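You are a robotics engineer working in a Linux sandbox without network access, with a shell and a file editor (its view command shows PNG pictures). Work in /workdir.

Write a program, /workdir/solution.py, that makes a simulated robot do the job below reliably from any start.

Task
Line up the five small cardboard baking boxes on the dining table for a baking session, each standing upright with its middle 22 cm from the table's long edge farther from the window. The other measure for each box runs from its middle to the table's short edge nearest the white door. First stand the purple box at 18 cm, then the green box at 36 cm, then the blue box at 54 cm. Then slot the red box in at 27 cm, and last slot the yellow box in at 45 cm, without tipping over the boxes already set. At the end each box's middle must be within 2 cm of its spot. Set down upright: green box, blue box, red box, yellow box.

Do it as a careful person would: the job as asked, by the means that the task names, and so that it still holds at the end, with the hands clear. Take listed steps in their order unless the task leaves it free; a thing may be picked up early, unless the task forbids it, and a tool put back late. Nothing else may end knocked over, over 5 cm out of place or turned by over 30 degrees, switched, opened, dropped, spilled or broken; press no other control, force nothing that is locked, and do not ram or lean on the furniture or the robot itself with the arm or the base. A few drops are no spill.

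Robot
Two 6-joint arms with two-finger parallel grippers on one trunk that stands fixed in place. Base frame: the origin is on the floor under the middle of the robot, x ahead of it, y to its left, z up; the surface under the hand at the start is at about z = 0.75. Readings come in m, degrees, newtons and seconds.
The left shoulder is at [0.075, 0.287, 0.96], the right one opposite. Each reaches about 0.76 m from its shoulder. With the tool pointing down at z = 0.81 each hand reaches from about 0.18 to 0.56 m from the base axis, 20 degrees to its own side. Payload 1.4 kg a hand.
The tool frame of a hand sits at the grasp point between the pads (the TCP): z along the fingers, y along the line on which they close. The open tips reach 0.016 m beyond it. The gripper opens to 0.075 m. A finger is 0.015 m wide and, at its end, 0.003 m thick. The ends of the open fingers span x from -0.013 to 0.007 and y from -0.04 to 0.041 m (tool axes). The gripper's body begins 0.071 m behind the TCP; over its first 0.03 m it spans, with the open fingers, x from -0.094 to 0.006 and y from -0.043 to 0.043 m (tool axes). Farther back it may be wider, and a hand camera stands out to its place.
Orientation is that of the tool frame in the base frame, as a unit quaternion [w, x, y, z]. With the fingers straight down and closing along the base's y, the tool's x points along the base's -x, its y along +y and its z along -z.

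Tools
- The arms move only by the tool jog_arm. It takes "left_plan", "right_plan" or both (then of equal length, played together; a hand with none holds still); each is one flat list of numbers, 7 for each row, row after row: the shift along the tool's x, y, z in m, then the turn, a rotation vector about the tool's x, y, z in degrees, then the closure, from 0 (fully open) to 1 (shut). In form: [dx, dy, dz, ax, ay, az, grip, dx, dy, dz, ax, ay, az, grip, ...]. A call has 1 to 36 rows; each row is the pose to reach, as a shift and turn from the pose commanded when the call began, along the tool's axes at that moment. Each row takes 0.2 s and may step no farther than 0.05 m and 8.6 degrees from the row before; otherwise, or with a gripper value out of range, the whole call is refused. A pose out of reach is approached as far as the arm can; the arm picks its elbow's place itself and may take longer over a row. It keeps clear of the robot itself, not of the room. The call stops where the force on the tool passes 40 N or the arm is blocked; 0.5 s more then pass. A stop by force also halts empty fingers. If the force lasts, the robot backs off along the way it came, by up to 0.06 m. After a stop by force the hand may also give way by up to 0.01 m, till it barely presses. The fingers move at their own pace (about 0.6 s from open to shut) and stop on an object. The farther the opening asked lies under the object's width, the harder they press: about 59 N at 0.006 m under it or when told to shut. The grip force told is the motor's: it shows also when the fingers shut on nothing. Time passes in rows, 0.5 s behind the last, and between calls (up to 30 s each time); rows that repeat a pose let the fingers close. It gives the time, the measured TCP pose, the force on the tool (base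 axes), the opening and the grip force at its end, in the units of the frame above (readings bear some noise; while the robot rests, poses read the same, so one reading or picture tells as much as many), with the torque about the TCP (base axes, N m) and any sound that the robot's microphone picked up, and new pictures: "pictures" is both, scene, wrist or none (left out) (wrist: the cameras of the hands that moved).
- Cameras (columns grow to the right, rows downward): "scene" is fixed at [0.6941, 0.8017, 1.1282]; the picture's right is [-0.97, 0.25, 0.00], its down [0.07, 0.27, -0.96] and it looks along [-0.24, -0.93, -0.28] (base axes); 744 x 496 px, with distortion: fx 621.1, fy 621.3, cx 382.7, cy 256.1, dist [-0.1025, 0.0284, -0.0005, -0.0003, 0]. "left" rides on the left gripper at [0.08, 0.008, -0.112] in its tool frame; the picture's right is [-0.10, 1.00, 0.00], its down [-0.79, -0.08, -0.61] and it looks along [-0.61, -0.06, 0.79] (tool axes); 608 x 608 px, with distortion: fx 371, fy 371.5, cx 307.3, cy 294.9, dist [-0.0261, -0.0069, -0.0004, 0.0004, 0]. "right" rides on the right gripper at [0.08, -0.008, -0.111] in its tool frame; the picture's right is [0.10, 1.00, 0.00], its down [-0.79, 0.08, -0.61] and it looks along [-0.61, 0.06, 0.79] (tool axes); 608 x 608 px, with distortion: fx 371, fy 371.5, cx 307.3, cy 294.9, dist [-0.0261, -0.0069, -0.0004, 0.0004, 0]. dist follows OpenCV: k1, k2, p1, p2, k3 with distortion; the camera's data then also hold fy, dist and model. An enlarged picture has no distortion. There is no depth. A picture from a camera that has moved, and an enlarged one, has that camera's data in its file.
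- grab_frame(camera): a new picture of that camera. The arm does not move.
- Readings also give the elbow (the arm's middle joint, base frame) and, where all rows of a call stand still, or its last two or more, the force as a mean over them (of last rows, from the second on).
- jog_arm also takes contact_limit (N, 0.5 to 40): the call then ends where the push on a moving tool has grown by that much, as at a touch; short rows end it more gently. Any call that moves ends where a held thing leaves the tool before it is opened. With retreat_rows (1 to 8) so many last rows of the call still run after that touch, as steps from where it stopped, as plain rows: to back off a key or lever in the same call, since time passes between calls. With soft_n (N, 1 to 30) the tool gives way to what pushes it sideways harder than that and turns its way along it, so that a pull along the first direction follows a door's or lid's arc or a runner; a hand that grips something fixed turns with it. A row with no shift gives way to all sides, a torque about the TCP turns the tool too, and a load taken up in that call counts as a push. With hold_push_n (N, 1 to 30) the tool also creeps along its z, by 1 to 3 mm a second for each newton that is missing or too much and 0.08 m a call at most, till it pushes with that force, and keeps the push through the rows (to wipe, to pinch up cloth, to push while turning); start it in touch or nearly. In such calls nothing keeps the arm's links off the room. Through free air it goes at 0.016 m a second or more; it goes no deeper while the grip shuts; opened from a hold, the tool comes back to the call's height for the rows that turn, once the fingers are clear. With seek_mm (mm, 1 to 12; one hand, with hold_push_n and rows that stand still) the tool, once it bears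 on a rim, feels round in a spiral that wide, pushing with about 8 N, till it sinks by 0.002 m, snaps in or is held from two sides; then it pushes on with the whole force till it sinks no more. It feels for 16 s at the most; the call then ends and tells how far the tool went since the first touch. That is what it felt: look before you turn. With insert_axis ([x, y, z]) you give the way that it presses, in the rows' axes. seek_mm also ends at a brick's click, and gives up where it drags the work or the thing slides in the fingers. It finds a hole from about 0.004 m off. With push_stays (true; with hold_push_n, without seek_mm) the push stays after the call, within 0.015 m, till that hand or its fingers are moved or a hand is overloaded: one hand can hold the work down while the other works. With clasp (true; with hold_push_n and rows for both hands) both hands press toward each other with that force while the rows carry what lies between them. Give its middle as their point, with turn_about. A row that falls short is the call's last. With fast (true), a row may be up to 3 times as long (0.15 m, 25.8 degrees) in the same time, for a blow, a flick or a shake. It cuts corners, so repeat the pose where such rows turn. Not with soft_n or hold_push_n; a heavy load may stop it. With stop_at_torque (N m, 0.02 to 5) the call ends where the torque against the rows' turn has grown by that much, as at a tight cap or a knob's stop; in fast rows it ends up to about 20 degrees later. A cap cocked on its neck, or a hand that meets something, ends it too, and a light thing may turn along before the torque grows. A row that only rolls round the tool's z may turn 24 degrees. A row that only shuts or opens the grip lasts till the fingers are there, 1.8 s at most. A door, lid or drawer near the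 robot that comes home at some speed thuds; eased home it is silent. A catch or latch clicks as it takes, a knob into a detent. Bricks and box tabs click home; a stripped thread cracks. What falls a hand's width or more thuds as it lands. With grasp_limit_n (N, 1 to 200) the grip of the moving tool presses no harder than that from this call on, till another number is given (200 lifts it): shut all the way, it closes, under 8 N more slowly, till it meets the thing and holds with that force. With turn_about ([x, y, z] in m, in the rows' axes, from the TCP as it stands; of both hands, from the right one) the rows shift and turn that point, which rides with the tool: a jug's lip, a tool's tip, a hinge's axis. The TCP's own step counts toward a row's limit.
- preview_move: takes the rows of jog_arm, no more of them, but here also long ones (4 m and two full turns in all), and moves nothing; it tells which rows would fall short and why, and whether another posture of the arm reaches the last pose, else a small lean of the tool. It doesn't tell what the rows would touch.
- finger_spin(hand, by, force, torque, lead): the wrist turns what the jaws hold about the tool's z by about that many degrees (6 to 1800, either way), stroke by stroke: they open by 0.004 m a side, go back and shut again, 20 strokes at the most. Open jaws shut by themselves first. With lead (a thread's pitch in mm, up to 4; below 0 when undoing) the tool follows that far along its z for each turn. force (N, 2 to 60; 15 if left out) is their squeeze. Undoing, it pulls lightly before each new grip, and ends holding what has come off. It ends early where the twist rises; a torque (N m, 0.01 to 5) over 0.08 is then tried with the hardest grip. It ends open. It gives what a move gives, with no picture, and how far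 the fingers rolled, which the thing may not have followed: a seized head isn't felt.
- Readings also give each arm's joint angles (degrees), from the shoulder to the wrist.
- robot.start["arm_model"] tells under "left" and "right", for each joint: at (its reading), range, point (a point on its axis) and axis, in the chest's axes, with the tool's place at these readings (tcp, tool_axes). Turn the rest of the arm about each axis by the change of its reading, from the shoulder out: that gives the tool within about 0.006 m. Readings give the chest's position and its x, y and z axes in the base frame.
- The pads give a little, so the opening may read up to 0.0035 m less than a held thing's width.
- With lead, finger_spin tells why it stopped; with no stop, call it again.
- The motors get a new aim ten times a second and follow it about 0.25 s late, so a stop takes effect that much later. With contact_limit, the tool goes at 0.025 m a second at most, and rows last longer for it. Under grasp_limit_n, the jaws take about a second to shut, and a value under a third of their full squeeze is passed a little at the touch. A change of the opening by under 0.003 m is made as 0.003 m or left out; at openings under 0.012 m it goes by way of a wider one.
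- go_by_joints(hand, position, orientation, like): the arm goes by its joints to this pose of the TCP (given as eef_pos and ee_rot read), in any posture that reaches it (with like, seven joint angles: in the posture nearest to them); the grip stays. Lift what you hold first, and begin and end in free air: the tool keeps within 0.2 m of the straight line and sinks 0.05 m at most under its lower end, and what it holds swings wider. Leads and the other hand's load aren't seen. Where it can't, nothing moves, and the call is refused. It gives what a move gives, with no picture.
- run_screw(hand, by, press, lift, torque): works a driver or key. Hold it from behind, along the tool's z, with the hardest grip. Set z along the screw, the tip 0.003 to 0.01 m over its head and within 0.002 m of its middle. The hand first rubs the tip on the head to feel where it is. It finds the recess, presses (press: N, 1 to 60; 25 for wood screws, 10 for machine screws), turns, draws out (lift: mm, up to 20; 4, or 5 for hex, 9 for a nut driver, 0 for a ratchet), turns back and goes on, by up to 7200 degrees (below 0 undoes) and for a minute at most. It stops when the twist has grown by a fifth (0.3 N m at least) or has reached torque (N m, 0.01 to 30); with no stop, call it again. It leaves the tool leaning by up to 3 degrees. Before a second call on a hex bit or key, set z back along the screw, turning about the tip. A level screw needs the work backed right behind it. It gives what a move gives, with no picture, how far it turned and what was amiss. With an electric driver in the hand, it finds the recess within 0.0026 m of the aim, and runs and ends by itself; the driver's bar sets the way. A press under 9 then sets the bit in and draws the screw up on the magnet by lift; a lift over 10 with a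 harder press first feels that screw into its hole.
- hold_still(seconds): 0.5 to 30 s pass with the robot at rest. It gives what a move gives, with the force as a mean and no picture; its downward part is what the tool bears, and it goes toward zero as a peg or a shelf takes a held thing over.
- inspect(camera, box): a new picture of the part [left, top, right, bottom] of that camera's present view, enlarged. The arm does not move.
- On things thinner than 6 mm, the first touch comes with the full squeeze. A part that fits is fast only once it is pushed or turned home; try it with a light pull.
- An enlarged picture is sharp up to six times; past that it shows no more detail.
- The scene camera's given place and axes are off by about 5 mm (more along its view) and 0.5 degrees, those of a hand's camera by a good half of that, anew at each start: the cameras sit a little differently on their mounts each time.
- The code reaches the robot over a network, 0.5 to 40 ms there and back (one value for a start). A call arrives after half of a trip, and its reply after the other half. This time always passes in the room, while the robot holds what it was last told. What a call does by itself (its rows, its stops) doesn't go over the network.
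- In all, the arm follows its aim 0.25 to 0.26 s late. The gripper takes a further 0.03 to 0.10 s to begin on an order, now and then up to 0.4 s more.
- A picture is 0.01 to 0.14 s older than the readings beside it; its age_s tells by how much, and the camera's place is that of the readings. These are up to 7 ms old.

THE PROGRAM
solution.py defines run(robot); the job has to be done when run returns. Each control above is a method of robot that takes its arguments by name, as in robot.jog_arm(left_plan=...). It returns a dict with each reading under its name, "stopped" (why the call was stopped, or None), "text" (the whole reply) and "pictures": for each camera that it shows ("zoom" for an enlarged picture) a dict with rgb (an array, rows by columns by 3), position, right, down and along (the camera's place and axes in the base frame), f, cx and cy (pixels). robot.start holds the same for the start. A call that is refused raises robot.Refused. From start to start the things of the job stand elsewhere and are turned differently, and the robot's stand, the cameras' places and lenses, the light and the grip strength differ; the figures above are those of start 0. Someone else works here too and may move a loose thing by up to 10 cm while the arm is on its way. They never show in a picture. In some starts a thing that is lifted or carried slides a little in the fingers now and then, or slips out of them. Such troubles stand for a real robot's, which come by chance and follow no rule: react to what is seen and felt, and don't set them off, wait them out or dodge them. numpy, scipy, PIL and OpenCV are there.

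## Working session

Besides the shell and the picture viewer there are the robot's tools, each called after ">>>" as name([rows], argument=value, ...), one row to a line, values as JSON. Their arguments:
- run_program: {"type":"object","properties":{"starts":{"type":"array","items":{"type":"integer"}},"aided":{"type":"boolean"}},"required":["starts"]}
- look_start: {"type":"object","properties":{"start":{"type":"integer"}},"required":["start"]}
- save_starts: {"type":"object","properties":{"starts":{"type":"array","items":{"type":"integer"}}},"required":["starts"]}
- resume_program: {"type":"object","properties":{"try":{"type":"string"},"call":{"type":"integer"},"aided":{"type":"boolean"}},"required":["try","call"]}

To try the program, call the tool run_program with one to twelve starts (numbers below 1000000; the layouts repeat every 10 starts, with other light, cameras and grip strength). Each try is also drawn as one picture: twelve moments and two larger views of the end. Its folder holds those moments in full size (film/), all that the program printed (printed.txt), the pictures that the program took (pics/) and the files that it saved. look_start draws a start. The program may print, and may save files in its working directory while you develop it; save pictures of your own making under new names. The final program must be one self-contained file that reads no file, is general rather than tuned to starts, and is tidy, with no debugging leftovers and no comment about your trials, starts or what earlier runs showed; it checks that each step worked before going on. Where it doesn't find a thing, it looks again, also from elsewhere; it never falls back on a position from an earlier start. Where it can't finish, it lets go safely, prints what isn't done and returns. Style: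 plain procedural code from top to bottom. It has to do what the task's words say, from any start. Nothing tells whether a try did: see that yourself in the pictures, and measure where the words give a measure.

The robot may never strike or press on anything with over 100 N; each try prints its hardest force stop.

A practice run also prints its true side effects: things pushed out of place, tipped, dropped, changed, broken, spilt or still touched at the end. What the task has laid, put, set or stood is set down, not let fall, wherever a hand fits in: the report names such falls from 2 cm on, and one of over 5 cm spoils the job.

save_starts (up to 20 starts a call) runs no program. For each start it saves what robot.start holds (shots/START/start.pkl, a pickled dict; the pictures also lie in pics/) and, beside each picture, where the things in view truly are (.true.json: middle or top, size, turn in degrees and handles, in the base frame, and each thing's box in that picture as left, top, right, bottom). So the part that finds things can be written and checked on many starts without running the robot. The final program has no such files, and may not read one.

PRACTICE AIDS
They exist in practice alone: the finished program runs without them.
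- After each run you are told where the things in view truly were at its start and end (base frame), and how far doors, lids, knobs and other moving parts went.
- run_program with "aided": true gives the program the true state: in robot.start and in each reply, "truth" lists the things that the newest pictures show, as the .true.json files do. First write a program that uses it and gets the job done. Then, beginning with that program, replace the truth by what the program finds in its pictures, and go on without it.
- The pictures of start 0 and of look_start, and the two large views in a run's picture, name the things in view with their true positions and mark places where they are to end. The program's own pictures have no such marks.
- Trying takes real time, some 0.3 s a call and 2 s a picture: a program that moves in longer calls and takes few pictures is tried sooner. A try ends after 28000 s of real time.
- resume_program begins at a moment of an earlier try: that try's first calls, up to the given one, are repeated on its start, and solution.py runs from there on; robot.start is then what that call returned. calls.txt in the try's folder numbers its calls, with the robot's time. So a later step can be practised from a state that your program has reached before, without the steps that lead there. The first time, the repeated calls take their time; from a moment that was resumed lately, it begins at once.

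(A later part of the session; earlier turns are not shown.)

View /workdir/dev/wrist_0.png

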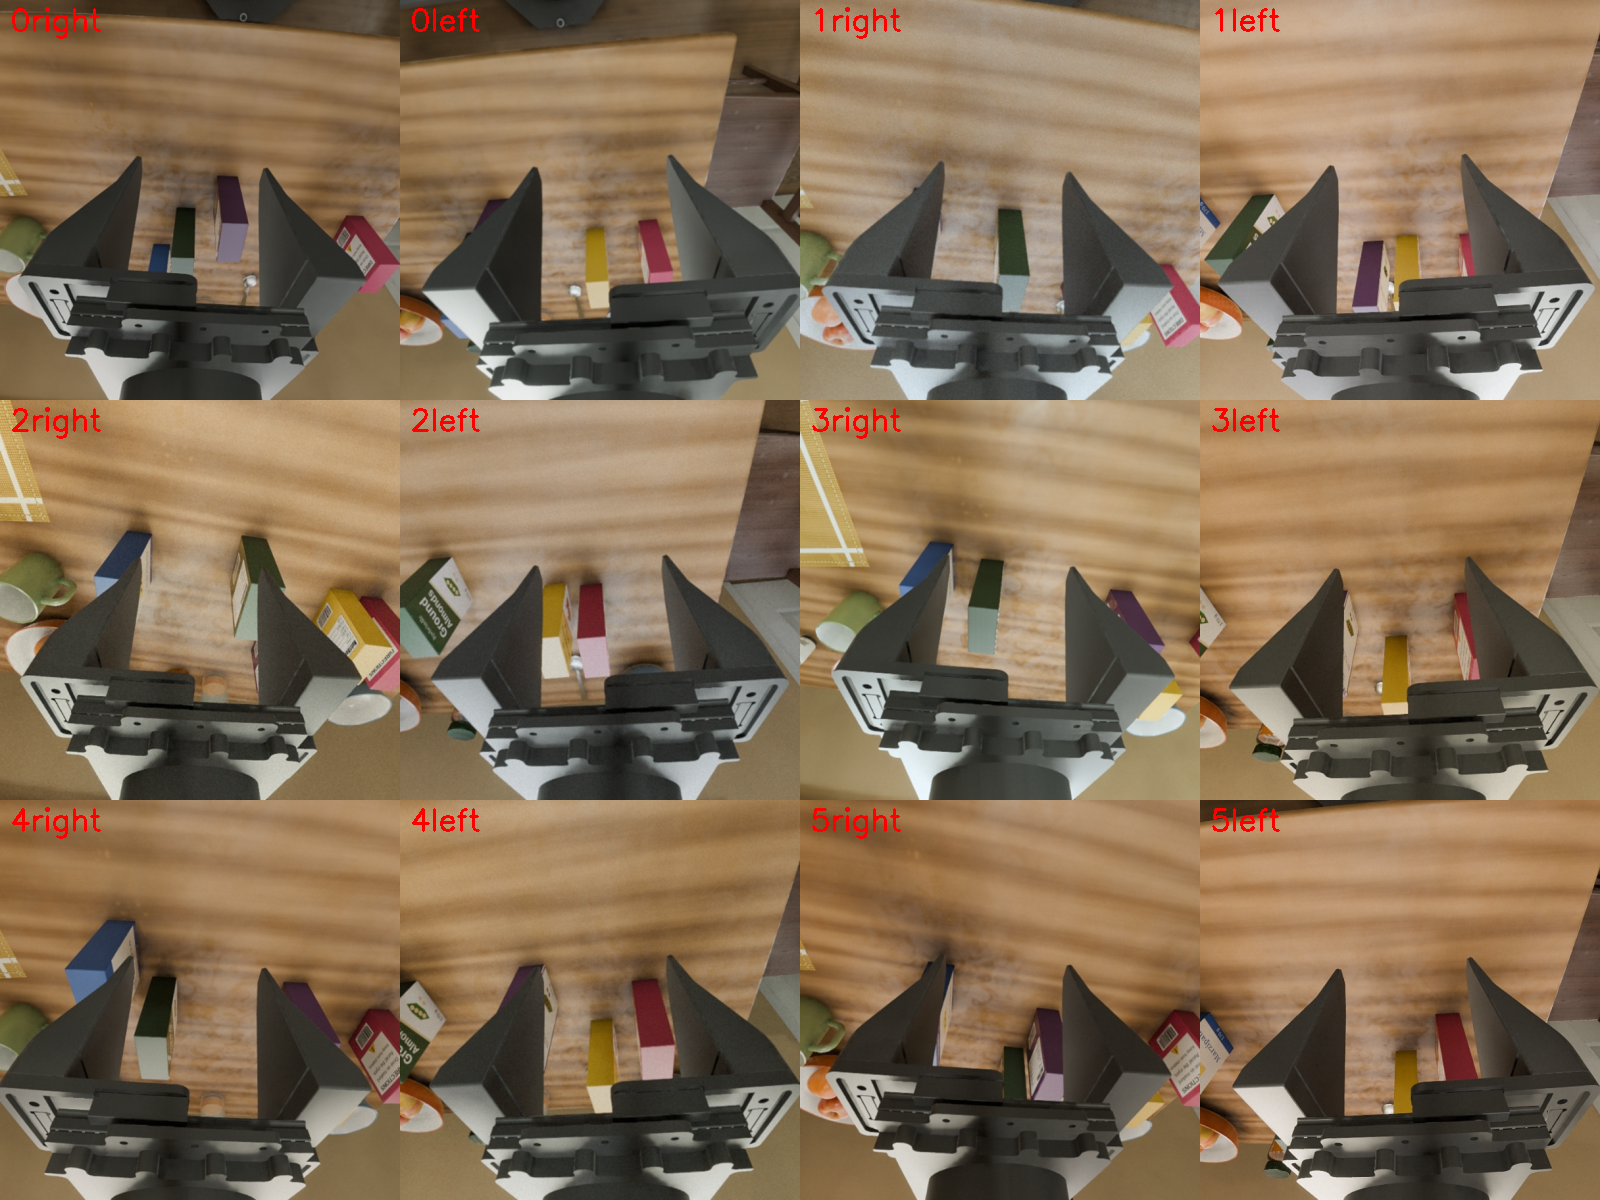

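```bash
cd /workdir; cat > dev/exp_lib.py <<'EOF'
import numpy as np, pickle, time
from scipy.spatial.transform import Rotation as Rot
LOG=[]
CMD={}
def quat_R(q): return Rot.from_quat([q[1],q[2],q[3],q[0]]).as_matrix()
def pose_of(r,h): return np.array(r[h+'_eef_pos'],float), quat_R(r[h+'_ee_rot'])
DOWN=np.diag([-1.,1,-1])
def tool_R(yaw,pitch):
    return Rot.from_euler('z',yaw,degrees=True).as_matrix()@Rot.from_euler('y',-pitch,degrees=True).as_matrix()@DOWN
def init(robot):
    for h in ('left','right'):
        p,R=pose_of(robot.start,h); CMD[h]=[p,R,0.]
    LOG.append(('start',robot.start))
def move(robot,tag,pictures=None,step=0.03,hold=0,kw={},**tg):
    n=1
    for h,(p,R,g) in tg.items():
        p0,R0,g0=CMD[h]
        n=max(n,int(np.ceil(np.linalg.norm(np.array(p)-p0)/step)),int(np.ceil(np.degrees(Rot.from_matrix(R0.T@R).magnitude())/6)))
    n=min(n,36-hold)
    a={}
    for h,(p,R,g) in tg.items():
        p0,R0,g0=CMD[h]
        d=R0.T@(np.array(p)-p0); w=np.degrees(Rot.from_matrix(R0.T@R).as_rotvec())
        rows=[]
        for i in list(range(1,n+1))+[n]*hold: rows+= [float(v) for v in list(d*i/n)+list(w*i/n)+[g]]
        a[h+'_plan']=rows
        CMD[h]=[np.array(p,float),R,g]
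    if pictures: a['pictures']=pictures
    t=time.time()
    r=robot.jog_arm(**a,**kw)
    for h in tg:
        p,R=pose_of(r,h)
        print(tag,h,'t',r['time'],'err mm',np.round((p-CMD[h][0])*1000,1),'deg',np.round(np.degrees(Rot.from_matrix(R@CMD[h][1].T).as_rotvec()),1),'F',r[h+'_contact_force'],'w',r[h+'_grip_width'],r[h+'_grip_force'],'q',r[h+'_joint angles'],r['stopped'],'real %.1f'%(time.time()-t))
    r=dict(r); r['cmd']={h:list(CMD[h]) for h in CMD}
    LOG.append((tag,r))
    return r
def save(): pickle.dump(LOG,open('log.pkl','wb'))
EOF
cat > dev/e1.py <<'EOF'
def run(robot):
    init(robot)
    r=move(robot,'a','both',left=([0.30,0.2,1.1],tool_R(0,25),0),right=([0.30,-0.2,1.1],tool_R(0,25),0))
    print(r['text'])
    r=move(robot,'b','both',left=([0.35,0.2,1.15],tool_R(0,35),0),right=([0.35,-0.2,1.15],tool_R(0,35),0))
    r=move(robot,'c','both',left=([0.35,0.2,1.0],tool_R(0,0),0),right=([0.4,-0.15,1.0],tool_R(0,10),0))
    z=robot.inspect(camera='scene',box=[380,0,690,260]); LOG.append(('zoom0',z)); print(z['text']); print({k:v for k,v in z['pictures']['zoom'].items() if k!='rgb'},z['pictures']['zoom']['rgb'].shape)
    r=move(robot,'d','both',left=([0.35,0.2,1.0],tool_R(80,0),0),right=([0.4,-0.15,1.0],tool_R(60,10),0))
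    r=move(robot,'e','both',left=([0.40,0.3,0.95],tool_R(90,0),0),right=([0.55,-0.2,0.97],tool_R(0,30),0))
    z=robot.inspect(camera='scene',box=[380,0,744,330]); LOG.append(('zoom1',z))
    r=move(robot,'f','both',left=([0.40,0.3,0.95],tool_R(0,0),0.35),right=([0.62,-0.232,0.95],tool_R(0,45),0.2))
    z=robot.inspect(camera='scene',box=[380,0,744,330]); LOG.append(('zoom2',z))
    r=move(robot,'g','both',left=([0.50,0.189,0.95],tool_R(0,25),0.),right=([0.44,-0.1,0.95],tool_R(0,25),0.))
    r=move(robot,'h','both',left=([0.55,0.189,0.91],tool_R(0,25),0.),right=([0.48,-0.1,0.91],tool_R(0,25),0.))
    z=robot.inspect(camera='right',box=[150,150,450,450]); LOG.append(('zoom3',z));print({k:v for k,v in z['pictures']['zoom'].items() if k!='rgb'},z['pictures']['zoom']['rgb'].shape)
    save()
EOF
cat dev/exp_lib.py dev/e1.py > solution.py
```

```text
(no output)
```

>>> run_program(starts=[0], aided=true)

```text
start 0: the program ran to its end; ended at 18 s after 12 calls; force stops 0; side effects: none; picture: runs/002_start0/film.png
truly, at the start (base frame, m): sultanas box middle [0.504, -0.1, 0.815], turned -180.0 degrees; dining table top [0.595, -0.325, 0.75], turned 90.0 degrees; ground almonds box middle [0.586, -0.177, 0.815], turned -180.0 degrees; marzipan box middle [0.7, -0.232, 0.815], turned -180.0 degrees; cake cases box middle [0.591, 0.189, 0.815], turned -180.0 degrees; strawberry jelly box middle [0.604, 0.077, 0.815], turned -180.0 degrees
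truly, at the end (base frame, m): sultanas box middle [0.504, -0.1, 0.815], turned -180.0 degrees; dining table top [0.595, -0.325, 0.75], turned 90.0 degrees; ground almonds box middle [0.586, -0.177, 0.815], turned -180.0 degrees; marzipan box middle [0.7, -0.232, 0.815], turned -180.0 degrees; cake cases box middle [0.591, 0.189, 0.815], turned -180.0 degrees; strawberry jelly box middle [0.604, 0.077, 0.815], turned -180.0 degrees; blue breakfast bowl middle [0.85, 0.15, 0.782], turned 90.0 degrees; dessert spoon middle [0.85, 0.0, 0.755], turned 90.0 degrees; orange marmalade jar middle [0.88, -0.27, 0.802], turned 90.0 degrees
6] None real 3.2
b right t 2.8 err mm [-2.6  0.7 -0.4] deg [0.1 0.3 0. ] F [1.4, 2.3, 2.4] w 0.0749 0.0 q [23.7, -2.7, 0.0, 69.9, 80.3, 103.2, 19.8] None real 3.2
c left t 4.6 err mm [ 0.3 -1.5  3. ] deg [-0.1 -1.1  0.1] F [-0.8, -1.2, 1.1] w 0.0749 0.0 q [17.0, 16.4, 0.0, 80.3, 82.2, 90.2, 17.1] None real 3.4
c right t 4.6 err mm [-2.  -1.2  1.4] deg [-0.4 -0.4  0.2] F [-6.1, -2.8, -3.6] w 0.0749 0.0 q [23.1, 22.5, 0.0, 71.6, 76.4, 94.4, 22.6] None real 3.4
1.85 times; it has an f, cx and cy of its own
{'position': array([0.6941, 0.8017, 1.1282]), 'right': array([-0.9692,  0.2463,  0.    ]), 'down': array([ 0.0699,  0.2749, -0.9589]), 'along': array([-0.2362, -0.9294, -0.2837]), 'f': 1148.0, 'cx': 78.5, 'cy': 492.6, 'age_s': 0.018} (500, 744, 3)
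d left t 7.9 err mm [ 1.8 -1.3 -1.1] deg [ 0.2  0.3 -0.6] F [3.1, -1.5, 1.5] w 0.0749 0.1 q [11.0, 7.6, 0.0, 92.2, 80.5, 90.1, 90.4] None real 6.2
d right t 7.9 err mm [ 0.6 -1.5  0.1] deg [-0.4 -0.3 -0.7] F [-4.0, -2.8, -3.0] w 0.0749 0.1 q [25.0, 23.1, 0.0, 71.1, 77.4, 84.8, -34.0] None real 6.2
e left t 10.7 err mm [-2.2 -1.5  1.1] deg [ 0.1 -0.1  0. ] F [-5.6, -0.8, -1.0] w 0.0749 0.0 q [-7.1, 15.2, 0.0, 93.9, 70.9, 90.1, 82.9] None real 5.7
e right t 10.7 err mm [-4.7  0.1  1.8] deg [0.2 0.2 0.8] F [-10.4, -2.7, -2.8] w 0.0749 0.0 q [12.7, 33.2, 0.0, 65.7, 51.8, 95.8, 10.5] None real 5.7
f left t 14.2 err mm [-0.9  0.2  1.5] deg [ 0.2 -0.3  0.3] F [-0.3, 1.0, 0.8] w 0.049 0.1 q [0.0, 24.6, 0.0, 81.1, 74.1, 90.2, 0.4] None real 6.6
f right t 14.2 err mm [-2.6  1.3  6.1] deg [-0.2  0.2 -0.2] F [-3.9, -0.3, 0.3] w 0.0601 0.1 q [8.4, 35.4, 0.0, 72.3, 27.9, 96.1, 6.1] None real 6.6
g left t 16.4 err mm [-2.2  0.8  2.4] deg [ 0.   0.2 -0.1] F [2.2, 0.0, 0.3] w 0.0749 0.1 q [15.1, 27.1, 0.0, 77.9, 50.9, 96.2, 13.7] None real 4.5
g right t 16.4 err mm [ 2.1  0.2 -2.5] deg [ 0.2 -0.1  0. ] F [4.5, 2.7, 2.0] w 0.0749 0.0 q [29.5, 23.3, 0.0, 84.4, 50.0, 101.8, 27.3] None real 4.5
h left t 17.6 err mm [-3.6 -1.9  3.8] deg [ 0.1 -0.1  0.5] F [-9.7, 1.8, -2.6] w 0.0749 0.0 q [14.0, 39.2, 0.0, 67.8, 48.6, 96.1, 13.0] None real 3.1
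h right t 17.6 err mm [-2.1 -2.7  2.8] deg [-0.  -0.2 -0.4] F [-6.7, -4.4, -1.7] w 0.0749 0.0 q [27.1, 31.1, 0.0, 80.9, 45.4, 101.4, 25.1] None real 3.1
{'position': array([ 0.3582, -0.11  ,  0.9791]), 'right': array([-0.0828,  0.9957, -0.0408]), 'down': array([0.4511, 0.0739, 0.8894]), 'along': array([ 0.8886,  0.0553, -0.4553]), 'f': 744.2, 'cx': 319.1, 'cy': 293.3, 'age_s': 0.02} (608, 608, 3)
```

```bash
cd /workdir; ls runs/002_start0 runs/002_start0/pics | head -80; head -30 runs/002_start0/printed.txt | cut -c1-400; cat runs/002_start0/calls.txt | cut -c1-200
cat > dev/mont.py <<'EOF'
import cv2, numpy as np
def mont(ims,cols,size,fn,labels=None):
    out=[]
    for i,im in enumerate(ims):
        s=min(size[0]/im.shape[1],size[1]/im.shape[0])
        im=cv2.resize(im,None,fx=s,fy=s,interpolation=cv2.INTER_AREA)
        t=np.zeros((size[1],size[0],3),np.uint8); t[:im.shape[0],:im.shape[1]]=im[:size[1],:size[0]]
        if labels: cv2.putText(t,str(labels[i]),(5,20),0,0.7,(255,0,0),2)
        out.append(t)
    while len(out)%cols: out.append(np.zeros_like(out[0]))
    M=np.vstack([np.hstack(out[i:i+cols]) for i in range(0,len(out),cols)])
    cv2.imwrite(fn,M[:,:,::-1])
EOF
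cd dev; python3 -c "
import pickle; from mont import *
L=pickle.load(open('../runs/002_start0/log.pkl','rb'))
ims=[];lb=[]
for t,r in L[1:]:
    for c in ('right','left'):
        if c in r['pictures']: ims.append(r['pictures'][c]['rgb']); lb.append(t+c)
mont(ims,4,(400,400),'m1.png',lb)
ims=[r['pictures']['zoom']['rgb'] for t,r in L if t.startswith('zoom')]
mont(ims,2,(744,500),'m2.png')
"
```

```text
runs/002_start0:
calls.txt
film
film.png
log.pkl
pics
printed.txt
solution.py

runs/002_start0/pics:
000_left.json
000_left.png
000_right.json
000_right.png
000_scene.json
000_scene.png
001_left.json
001_left.png
001_right.json
001_right.png
001_scene.json
001_scene.png
002_left.json
002_left.png
002_right.json
002_right.png
002_scene.json
002_scene.png
003_left.json
003_left.png
003_right.json
003_right.png
003_scene.json
003_scene.png
004_zoom.json
004_zoom.png
005_left.json
005_left.png
005_right.json
005_right.png
005_scene.json
005_scene.png
006_left.json
006_left.png
006_right.json
006_right.png
006_scene.json
006_scene.png
007_zoom.json
007_zoom.png
008_left.json
008_left.png
008_right.json
008_right.png
008_scene.json
008_scene.png
009_zoom.json
009_zoom.png
010_left.json
010_left.png
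010_right.json
010_right.png
010_scene.json
010_scene.png
011_left.json
011_left.png
011_right.json
011_right.png
011_scene.json
011_scene.png
012_zoom.json
012_zoom.png
a left t 1.7 err mm [-2.1 -1.4 -3.6] deg [ 0.3  0.8 -0.2] F [4.0, -1.3, 3.0] w 0.0749 0.0 q [26.0, -8.7, 0.0, 85.7, 81.0, 100.5, 23.7] None real 4.2
a right t 1.7 err mm [-0.2  1.3 -0.9] deg [ 0.1  0.6 -0.1] F [2.5, 2.2, 2.6] w 0.0749 0.1 q [25.6, -8.3, 0.0, 84.7, 81.4, 100.2, 23.7] None real 4.2
time: 1.7
left_eef_pos: [0.2979, 0.1986, 1.0964]
left_ee_rot: [0.21, 0.002, 0.978, 0.002]
left_contact_force: [4.0, -1.3, 3.0]
left_moment: [-0.02, 0.08, -0.07]
left_grip_width: 0.0749
left_grip_force: 0.0
left_joint angles: [26.0, -8.7, 0.0, 85.7, 81.0, 100.5, 23.7]
left_elbow: [0.0421, 0.309, 1.221]
right_eef_pos: [0.2998, -0.1987, 1.0991]
right_ee_rot: [0.211, 0.001, 0.977, 0.001]
right_contact_force: [2.5, 2.2, 2.6]
right_moment: [0.02, 0.05, 0.06]
right_grip_width: 0.0749
right_grip_force: 0.1
right_joint angles: [25.6, -8.3, 0.0, 84.7, 81.4, 100.2, 23.7]
right_elbow: [0.0441, -0.3081, 1.2211]
left joints allow a turn about the tool's z of: [150.0, -100.0]
right joints allow a turn about the tool's z of: [100.0, -150.0]
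chest position: [0.0, 0.0, 0.96]
chest axes: [[1.0, 0.0, 0.0], [0.0, 1.0, 0.0], [0.0, 0.0, 1.0]]
b left t 2.8 err mm [-2.7 -0.7 -0.9] deg [-0.1  0.3 -0.3] F [-4.5, 2.3, -6.9] w 0.0749 0.2 q [23.6, -2.9, 0.0, 70.3, 80.1, 102.8, 19.6] None real 3.2
b right t 2.8 err mm [-2.6  0.7 -0.4] deg [0.1 0.3 0. ] F [1.4, 2.3, 2.4] w 0.0749 0.0 q [23.7, -2.7, 0.0, 69.9, 80.3, 103.2, 19.8] None real 3.2
c left t 4.6 err mm [ 0.3 -1.5  3. ] deg [-0.1 -1.1  0.1] F [-0.8, -1.2, 1.1] w 0.0749 0.0 q [17.0, 16.4, 0.0, 80.3, 82.2, 90.2, 17.1] None real 3.4
c right t 4.6 err mm [-2.  -1.2  1.4] deg [-0.4 -0.4  0.2] F [-6.1, -2.8, -3.6] w 0.0749 0.0 q [23.1, 22.5, 0.0, 71.6, 76.4, 94.4, 22.6] None real 3.4
1.85 times; it has an f, cx and cy of its own
{'position': array([0.6941, 0.8017, 1.1282]), 'right': array([-0.9692,  0.2463,  0.    ]), 'down': array([ 0.0699,  0.2749, -0.9589]), 'along': array([-0.2362, -0.9294, -0.2837]), 'f': 1148.0, 'cx': 78.5, 'cy': 492.6, 'age_s': 0.018} (500, 744, 3)
d left t 7.9 err mm [ 1.8 -1.3 -1.1] deg [ 0.2  0.3 -0.6] F [3.1, -1.5, 1.5] w 0.0749 0.1 q [11.0, 7.6, 0.0, 92.2, 80.5, 90.1, 90.4] None real 6.2
1 1.7 s jog_arm
2 2.8 s jog_arm
3 4.6 s jog_arm
4 4.6 s inspect
5 7.9 s jog_arm
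6 10.7 s jog_arm
7 10.7 s inspect
8 14.2 s jog_arm
9 14.3 s inspect
10 16.4 s jog_arm
11 17.6 s jog_arm
12 17.6 s inspect
```

View /workdir/dev/m1.png

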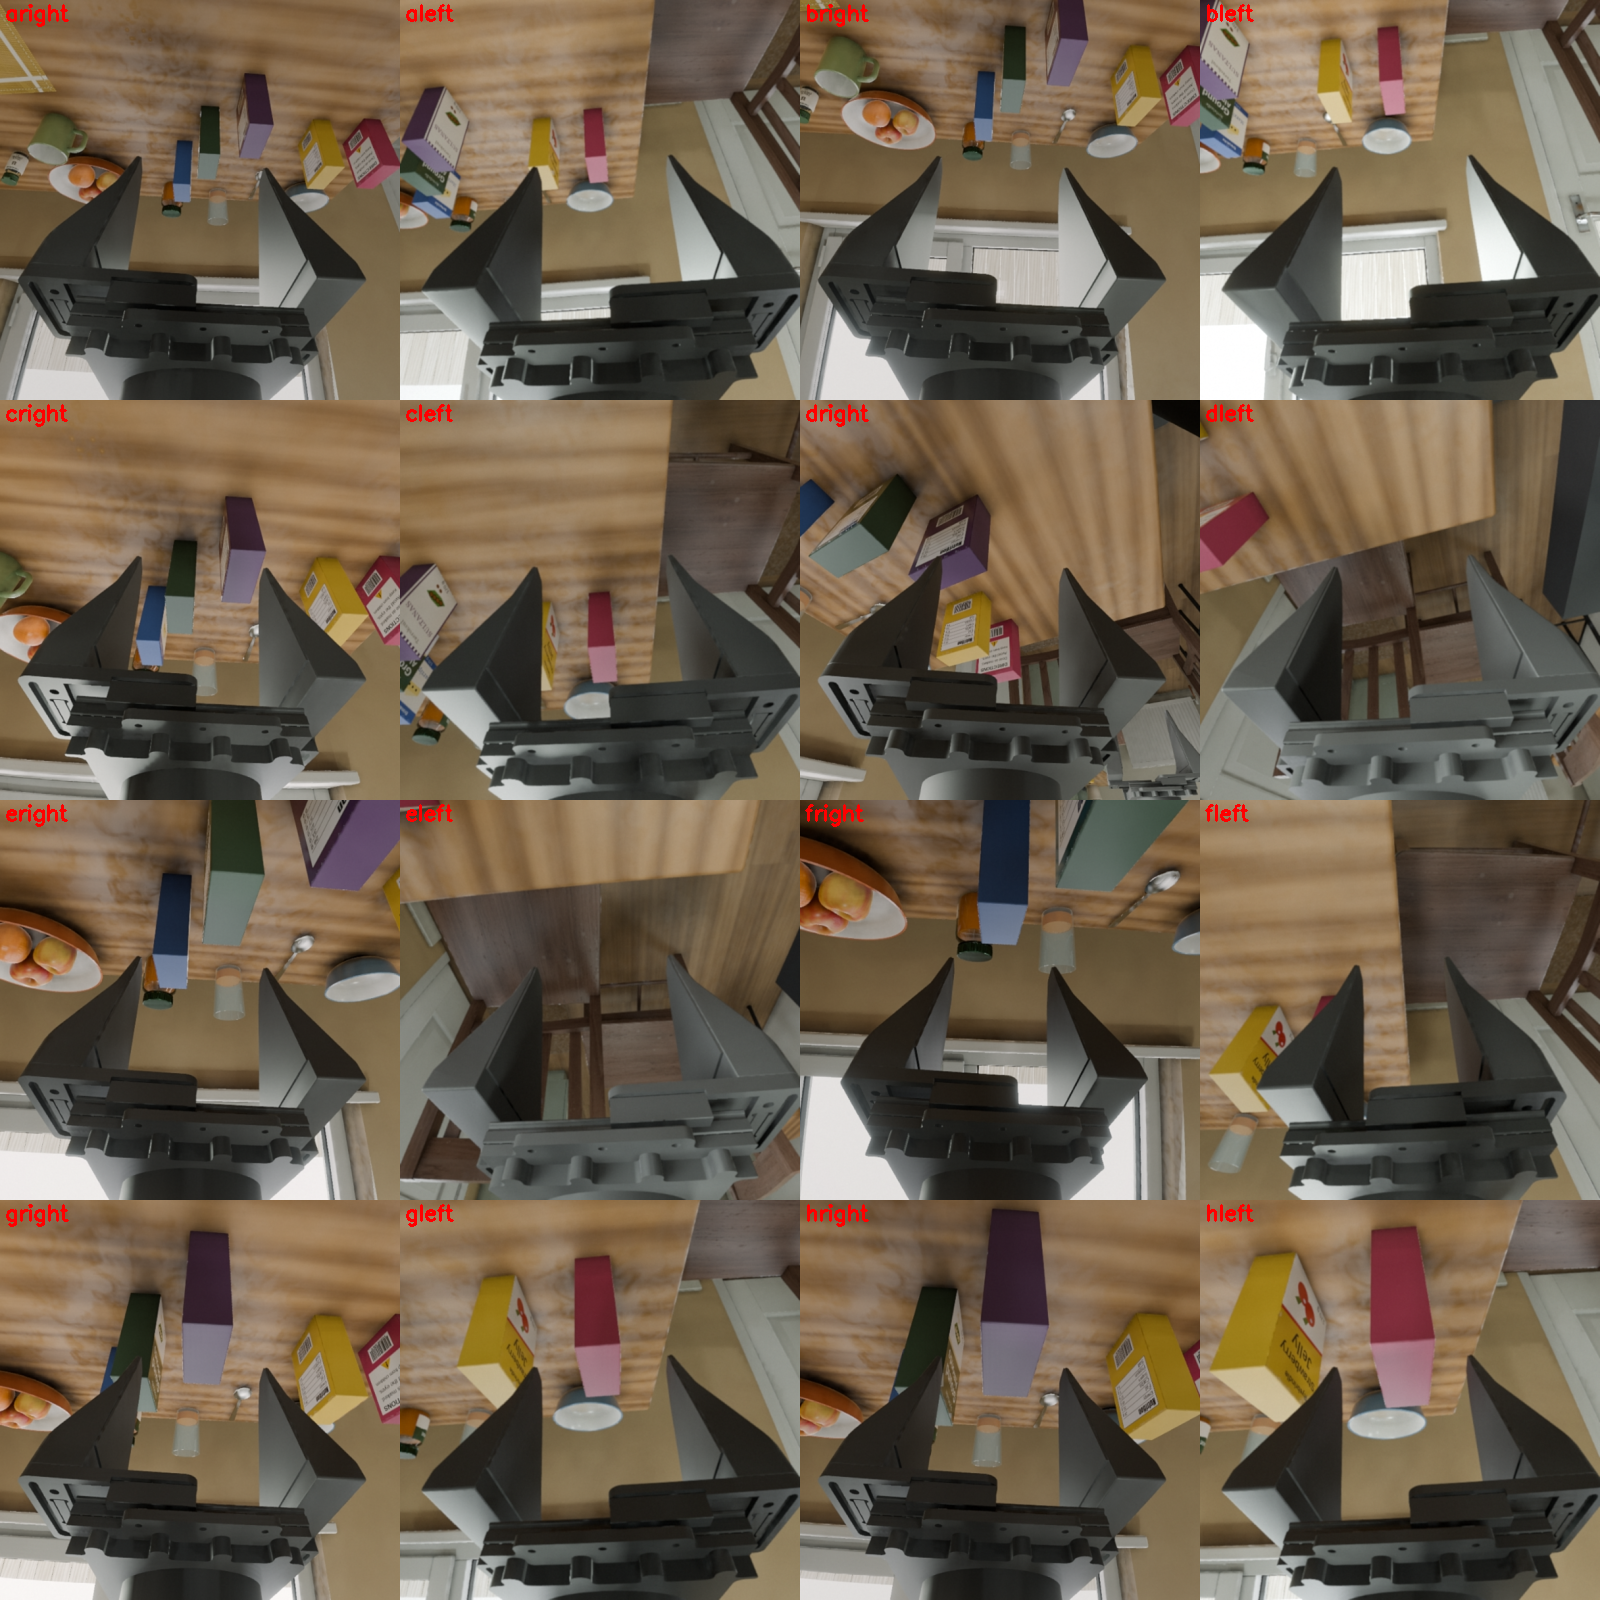

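View /workdir/dev/m2.png

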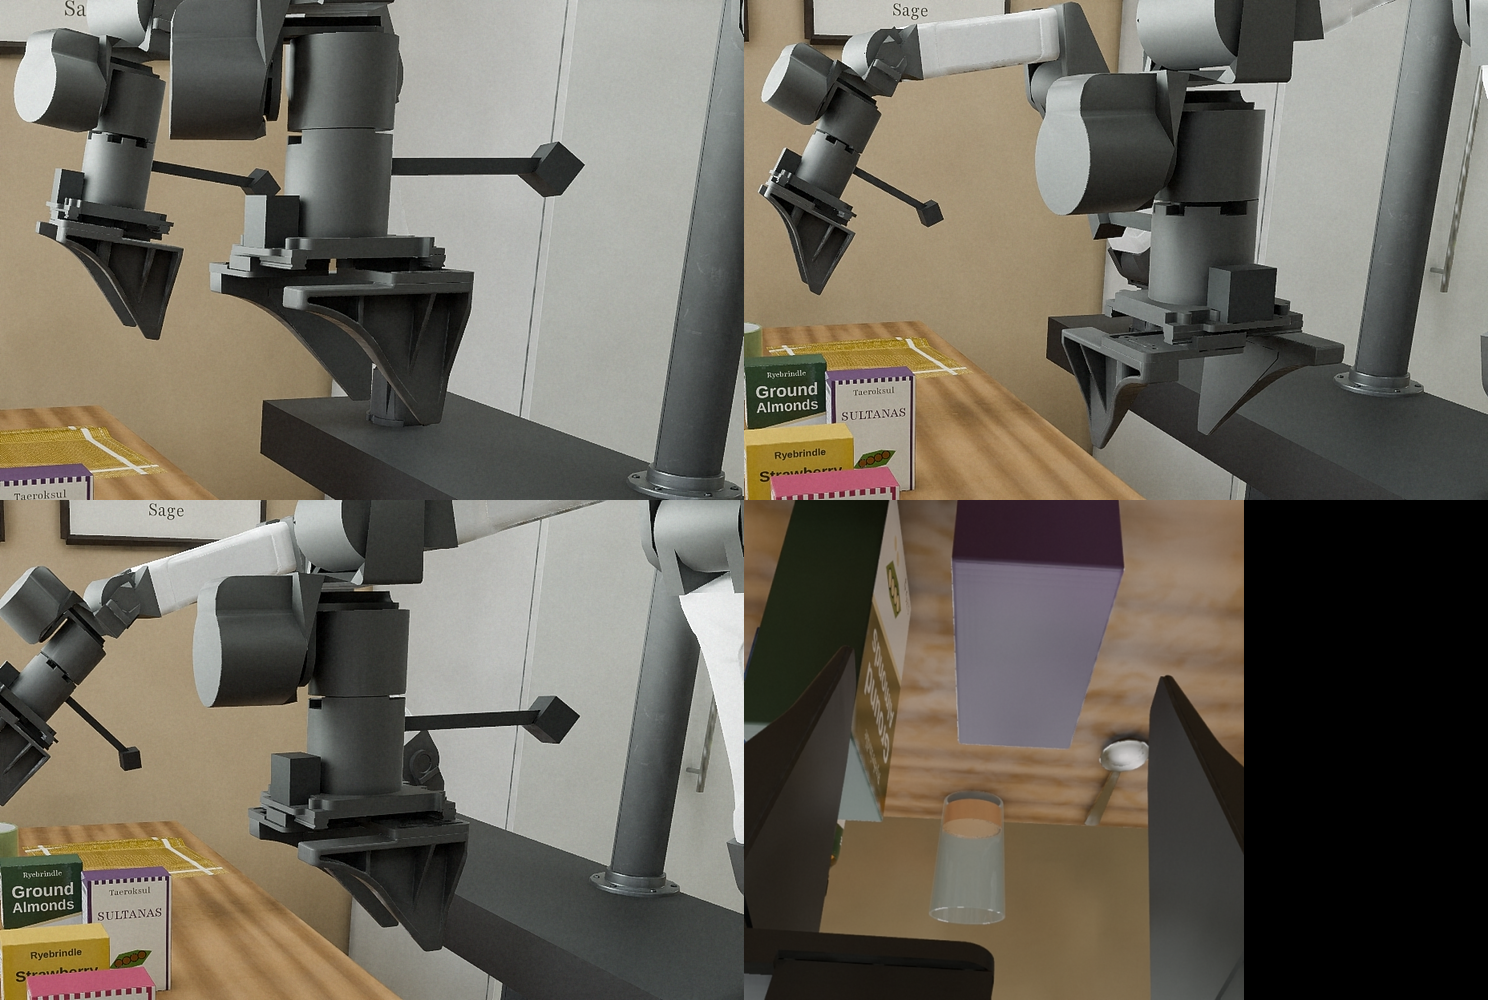

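```bash
cd /workdir/dev; python3 -c "
import pickle, numpy as np, cv2
from exp_lib import *
L=dict(pickle.load(open('../runs/002_start0/log.pkl','rb')))
ims=[]
for tag,h in (('a','right'),('f','left')):
    r=L[tag]; pic=r['pictures'][h]; p,R=pose_of(r,h); w=r[h+'_grip_width']
    K=np.array([[pic['f'],0,pic['cx']],[0,pic['fy'],pic['cy']],[0,0,1]])
    im=cv2.undistort(pic['rgb'],K,pic['dist']); im=(255*(im/255.)**0.6).astype(np.uint8)
    S=1.3; im=cv2.resize(im,None,fx=S,fy=S)
    Rc=np.array([pic['right'],pic['down'],pic['along']]); 
    print(R.T@(pic['position']-p), Rc@R)
    def pr(P):
        q=(np.array(P)@R.T+p-pic['position'])@Rc.T; q=q@K.T; return (q[:,:2]/q[:,2:]+.5)*S-.5
    for s in (-1,1):
        for z in (0.016,0,-0.02,-0.04,-0.06,-0.071):
            u=pr([[0.004,s*(w/2+t),z] for t in np.arange(0,0.041,0.01)])
            for a in u: cv2.circle(im,tuple(np.round(a).astype(int)),2,(255,0,0),-1)
    ims.append(im[250:])
cv2.imwrite('m1.png',np.hstack(ims)[:,:,::-1])
"
```

```text
[ 0.08026169 -0.00832081 -0.11092941] [[ 9.73793568e-02  9.95273604e-01 -7.90246354e-04]
 [-7.87208807e-01  7.64109576e-02 -6.11996756e-01]
 [-6.09010350e-01  6.01358760e-02  7.90859488e-01]]
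[ 0.08049144  0.00742959 -0.11135722] [[-9.64901194e-02  9.95349943e-01 -4.56529756e-04]
 [-7.87927157e-01 -7.65647138e-02 -6.11083848e-01]
 [-6.08129200e-01 -5.86236739e-02  7.91643140e-01]]
```

View /workdir/dev/m1.png

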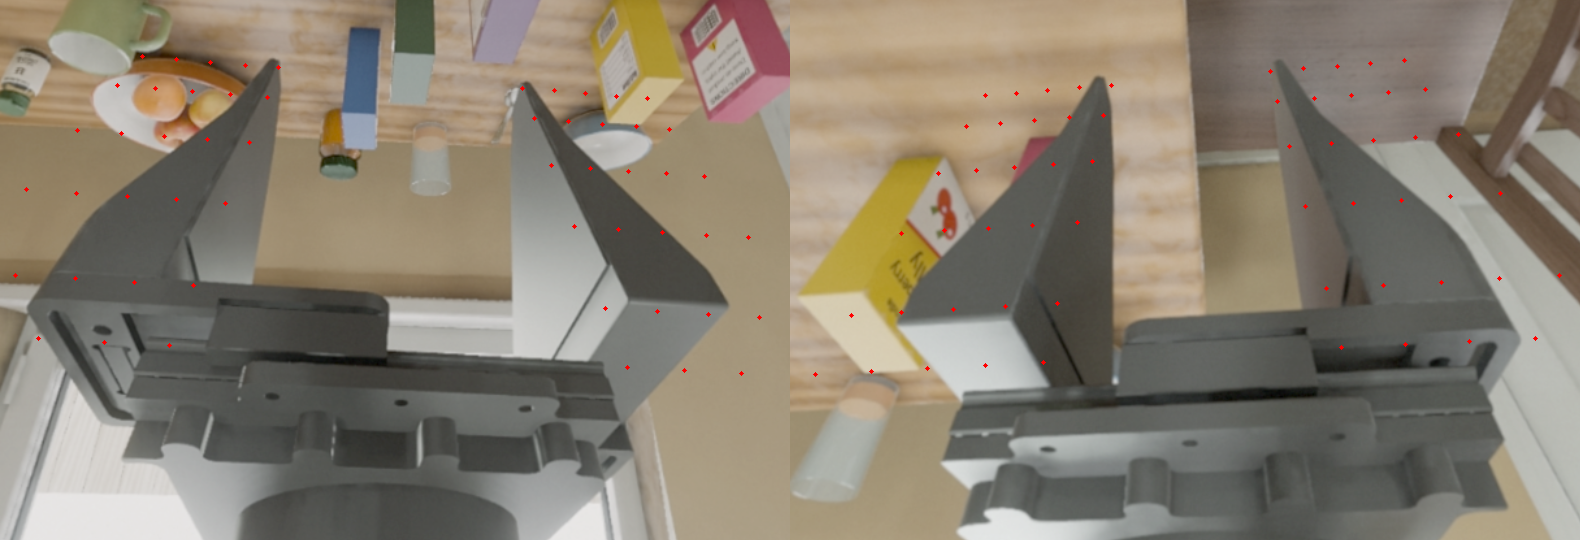

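```bash
cd /workdir/dev; cat > kin.py <<'EOF'
import numpy as np, cv2, pickle
from exp_lib import *
def ik(hand,p,R):
    s=1 if hand=='left' else -1
    p=np.atleast_2d(p)
    w=p-0.044*R[:,0]-0.1667*R[:,2]
    d=w[:,:2]-[0.06,0.3*s]; r=np.hypot(*d.T); u=d/r[:,None]
    zr=u@R[:2,2]; zn=u[:,0]*R[1,2]-u[:,1]*R[0,2]; 
    phi=np.arctan2(zr,-R[2,2])
    a=r-0.02-0.0738*np.sin(phi); b=w[:,2]-0.96+0.0738*np.cos(phi)
    D=np.hypot(a,b); L1,L2=0.264,0.2523
    bend=np.arccos(np.clip((D*D-L1*L1-L2*L2)/(2*L1*L2),-1,1))
    q2=np.arctan2(a,b)-np.arctan2(L2*np.sin(bend),L1+L2*np.cos(bend))
    q4=np.degrees(bend)+13.76; q2=np.degrees(q2); q5=180-np.degrees(phi)-q2-q4
    rad=np.c_[u*np.cos(phi)[:,None],np.sin(phi)]
    q7=np.degrees(np.arctan2(rad@R[:,1],-rad@R[:,0]))
    return np.c_[np.degrees(np.arctan2(u[:,1],u[:,0]))*-s,q2,q4,q5,90-s*np.degrees(np.arcsin(zn))*-1,q7*s,D]
if __name__=='__main__':
    L=pickle.load(open('../runs/002_start0/log.pkl','rb'))
    for t,r in L:
        if t.startswith('zoom'): continue
        for h in ('left','right'):
            print(t,h,np.round(ik(h,*pose_of(r,h))[0],1),r[h+'_joint angles'])
    import json
    for i in range(10):
        th={}
        for c in ['scene','left','right']:
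            for t in json.load(open(f'../shots/{i}/pics/000_{c}.true.json'))['things']: th[t['name']]=t
        out=[]
        for n in ('sultanas box','ground almonds box','marzipan box','cake cases box','strawberry jelly box'):
            c=th[n]['centre']; o=[]
            for h in ('left','right'):
                ok=[p for p in range(0,80,5) if ik(h,[c[0],c[1],0.865],tool_R(0,p))[0,-1]<0.5]
                o.append(ok[0] if ok else -1)
            out.append(tuple(o))
        print(i,out)
EOF
python3 kin.py
```

```text
start left [ 40.3   9.3  86.4  84.   90.2 -40.2   0.4] [40.3, 9.4, 0.0, 86.4, 84.0, 90.2, 40.2]
start right [ 27.    9.2  84.6  86.   89.5 -26.8   0.4] [27.0, 9.1, 0.0, 84.6, 85.9, 89.5, 26.8]
a left [ 26.   -8.6  85.5  81.1 100.5 -23.7   0.4] [26.0, -8.7, 0.0, 85.7, 81.0, 100.5, 23.7]
a right [ 25.6  -8.3  84.6  81.4 100.2 -23.7   0.4] [25.6, -8.3, 0.0, 84.7, 81.4, 100.2, 23.7]
b left [ 23.6  -2.9  70.2  80.2 102.9 -19.6   0.5] [23.6, -2.9, 0.0, 70.3, 80.1, 102.8, 19.6]
b right [ 23.7  -2.7  69.9  80.4 103.1 -19.9   0.5] [23.7, -2.7, 0.0, 69.9, 80.3, 103.2, 19.8]
c left [ 17.   16.3  80.4  82.2  90.2 -17.1   0.4] [17.0, 16.4, 0.0, 80.3, 82.2, 90.2, 17.1]
c right [ 23.1  22.4  71.7  76.4  94.4 -22.5   0.5] [23.1, 22.5, 0.0, 71.6, 76.4, 94.4, 22.6]
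d left [ 11.    7.7  92.   80.6  90.1 -90.5   0.4] [11.0, 7.6, 0.0, 92.2, 80.5, 90.1, 90.4]
d right [25.  23.1 71.  77.5 84.9 33.9  0.5] [25.0, 23.1, 0.0, 71.1, 77.4, 84.8, -34.0]
e left [ -7.1  15.1  93.9  70.9  90.1 -82.9   0.4] [-7.1, 15.2, 0.0, 93.9, 70.9, 90.1, 82.9]
e right [ 12.7  33.1  65.8  51.8  95.8 -10.5   0.5] [12.7, 33.2, 0.0, 65.7, 51.8, 95.8, 10.5]
f left [ 0.  24.5 81.1 74.1 90.2 -0.4  0.4] [0.0, 24.6, 0.0, 81.1, 74.1, 90.2, 0.4]
f right [ 8.5 35.4 72.2 27.9 96.2 -6.   0.5] [8.4, 35.4, 0.0, 72.3, 27.9, 96.1, 6.1]
g left [ 15.1  27.   78.   50.9  96.3 -13.7   0.4] [15.1, 27.1, 0.0, 77.9, 50.9, 96.2, 13.7]
g right [ 29.6  23.3  84.3  50.1 101.9 -27.2   0.4] [29.5, 23.3, 0.0, 84.4, 50.0, 101.8, 27.3]
h left [ 14.   39.3  67.6  48.8  96.2 -13.1   0.5] [14.0, 39.2, 0.0, 67.8, 48.6, 96.1, 13.0]
h right [ 27.1  31.1  80.8  45.5 101.3 -25.1   0.4] [27.1, 31.1, 0.0, 80.9, 45.4, 101.4, 25.1]
0 [(45, 10), (-1, 25), (-1, 45), (25, -1), (35, 60)]
1 [(50, -1), (45, 25), (-1, 5), (40, -1), (40, -1)]
2 [(55, 40), (40, 0), (-1, 0), (15, 50), (20, 35)]
3 [(35, 20), (-1, 0), (-1, 0), (10, 70), (45, 55)]
4 [(15, 30), (65, 5), (70, 0), (15, -1), (35, -1)]
5 [(55, 35), (-1, 55), (-1, 5), (15, 75), (40, 75)]
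6 [(40, 15), (70, 5), (-1, 0), (15, -1), (15, 35)]
7 [(30, 55), (50, 15), (-1, 30), (20, -1), (25, 75)]
8 [(40, 25), (-1, 45), (-1, 15), (30, -1), (35, -1)]
9 [(40, 20), (-1, 25), (-1, 15), (40, -1), (40, 55)]
```

```bash
cd /workdir; cat > dev/e2.py <<'EOF'
def run(robot):
    init(robot)
    r=move(robot,'A','wrist',left=([0.27,0.2,1.10],tool_R(-8,25),0),right=([0.27,-0.2,1.10],tool_R(8,25),0))
    r=move(robot,'B','wrist',left=([0.33,0.3,1.06],tool_R(-55,15),0),right=([0.33,-0.25,1.06],tool_R(55,15),0))
    r=move(robot,'C','wrist',left=([0.32,0.12,1.04],tool_R(50,8),0),right=([0.3,-0.3,1.12],tool_R(35,28),0))
    r=move(robot,'D','both',left=([0.33,0.15,1.16],tool_R(0,35),0),right=([0.33,-0.15,1.16],tool_R(0,35),0))
    th={t['name']:t for t in r['truth']}
    def hov(h,n,p):
        c=np.array(th[n]['centre']) if n in th else np.array([0.55,0.1 if h=='left' else -0.2,0.815])
        R=tool_R(0,p); return (c+[0,0,0.05]-R[:,2]*0.05+[-0.02,0,0.03],R,0.1)
    r=move(robot,'E','wrist',left=hov('left','cake cases box',40),right=hov('right','ground almonds box',45))
    r=move(robot,'F','wrist',left=hov('left','strawberry jelly box',45),right=hov('right','marzipan box',30))
    r=move(robot,'G','wrist',left=([0.38,0.15,0.93],tool_R(0,40),0.45),right=([0.38,-0.15,0.93],tool_R(0,20),0.45))
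    save()
EOF
cat dev/exp_lib.py dev/e2.py > solution.py
```

```text
(no output)
```

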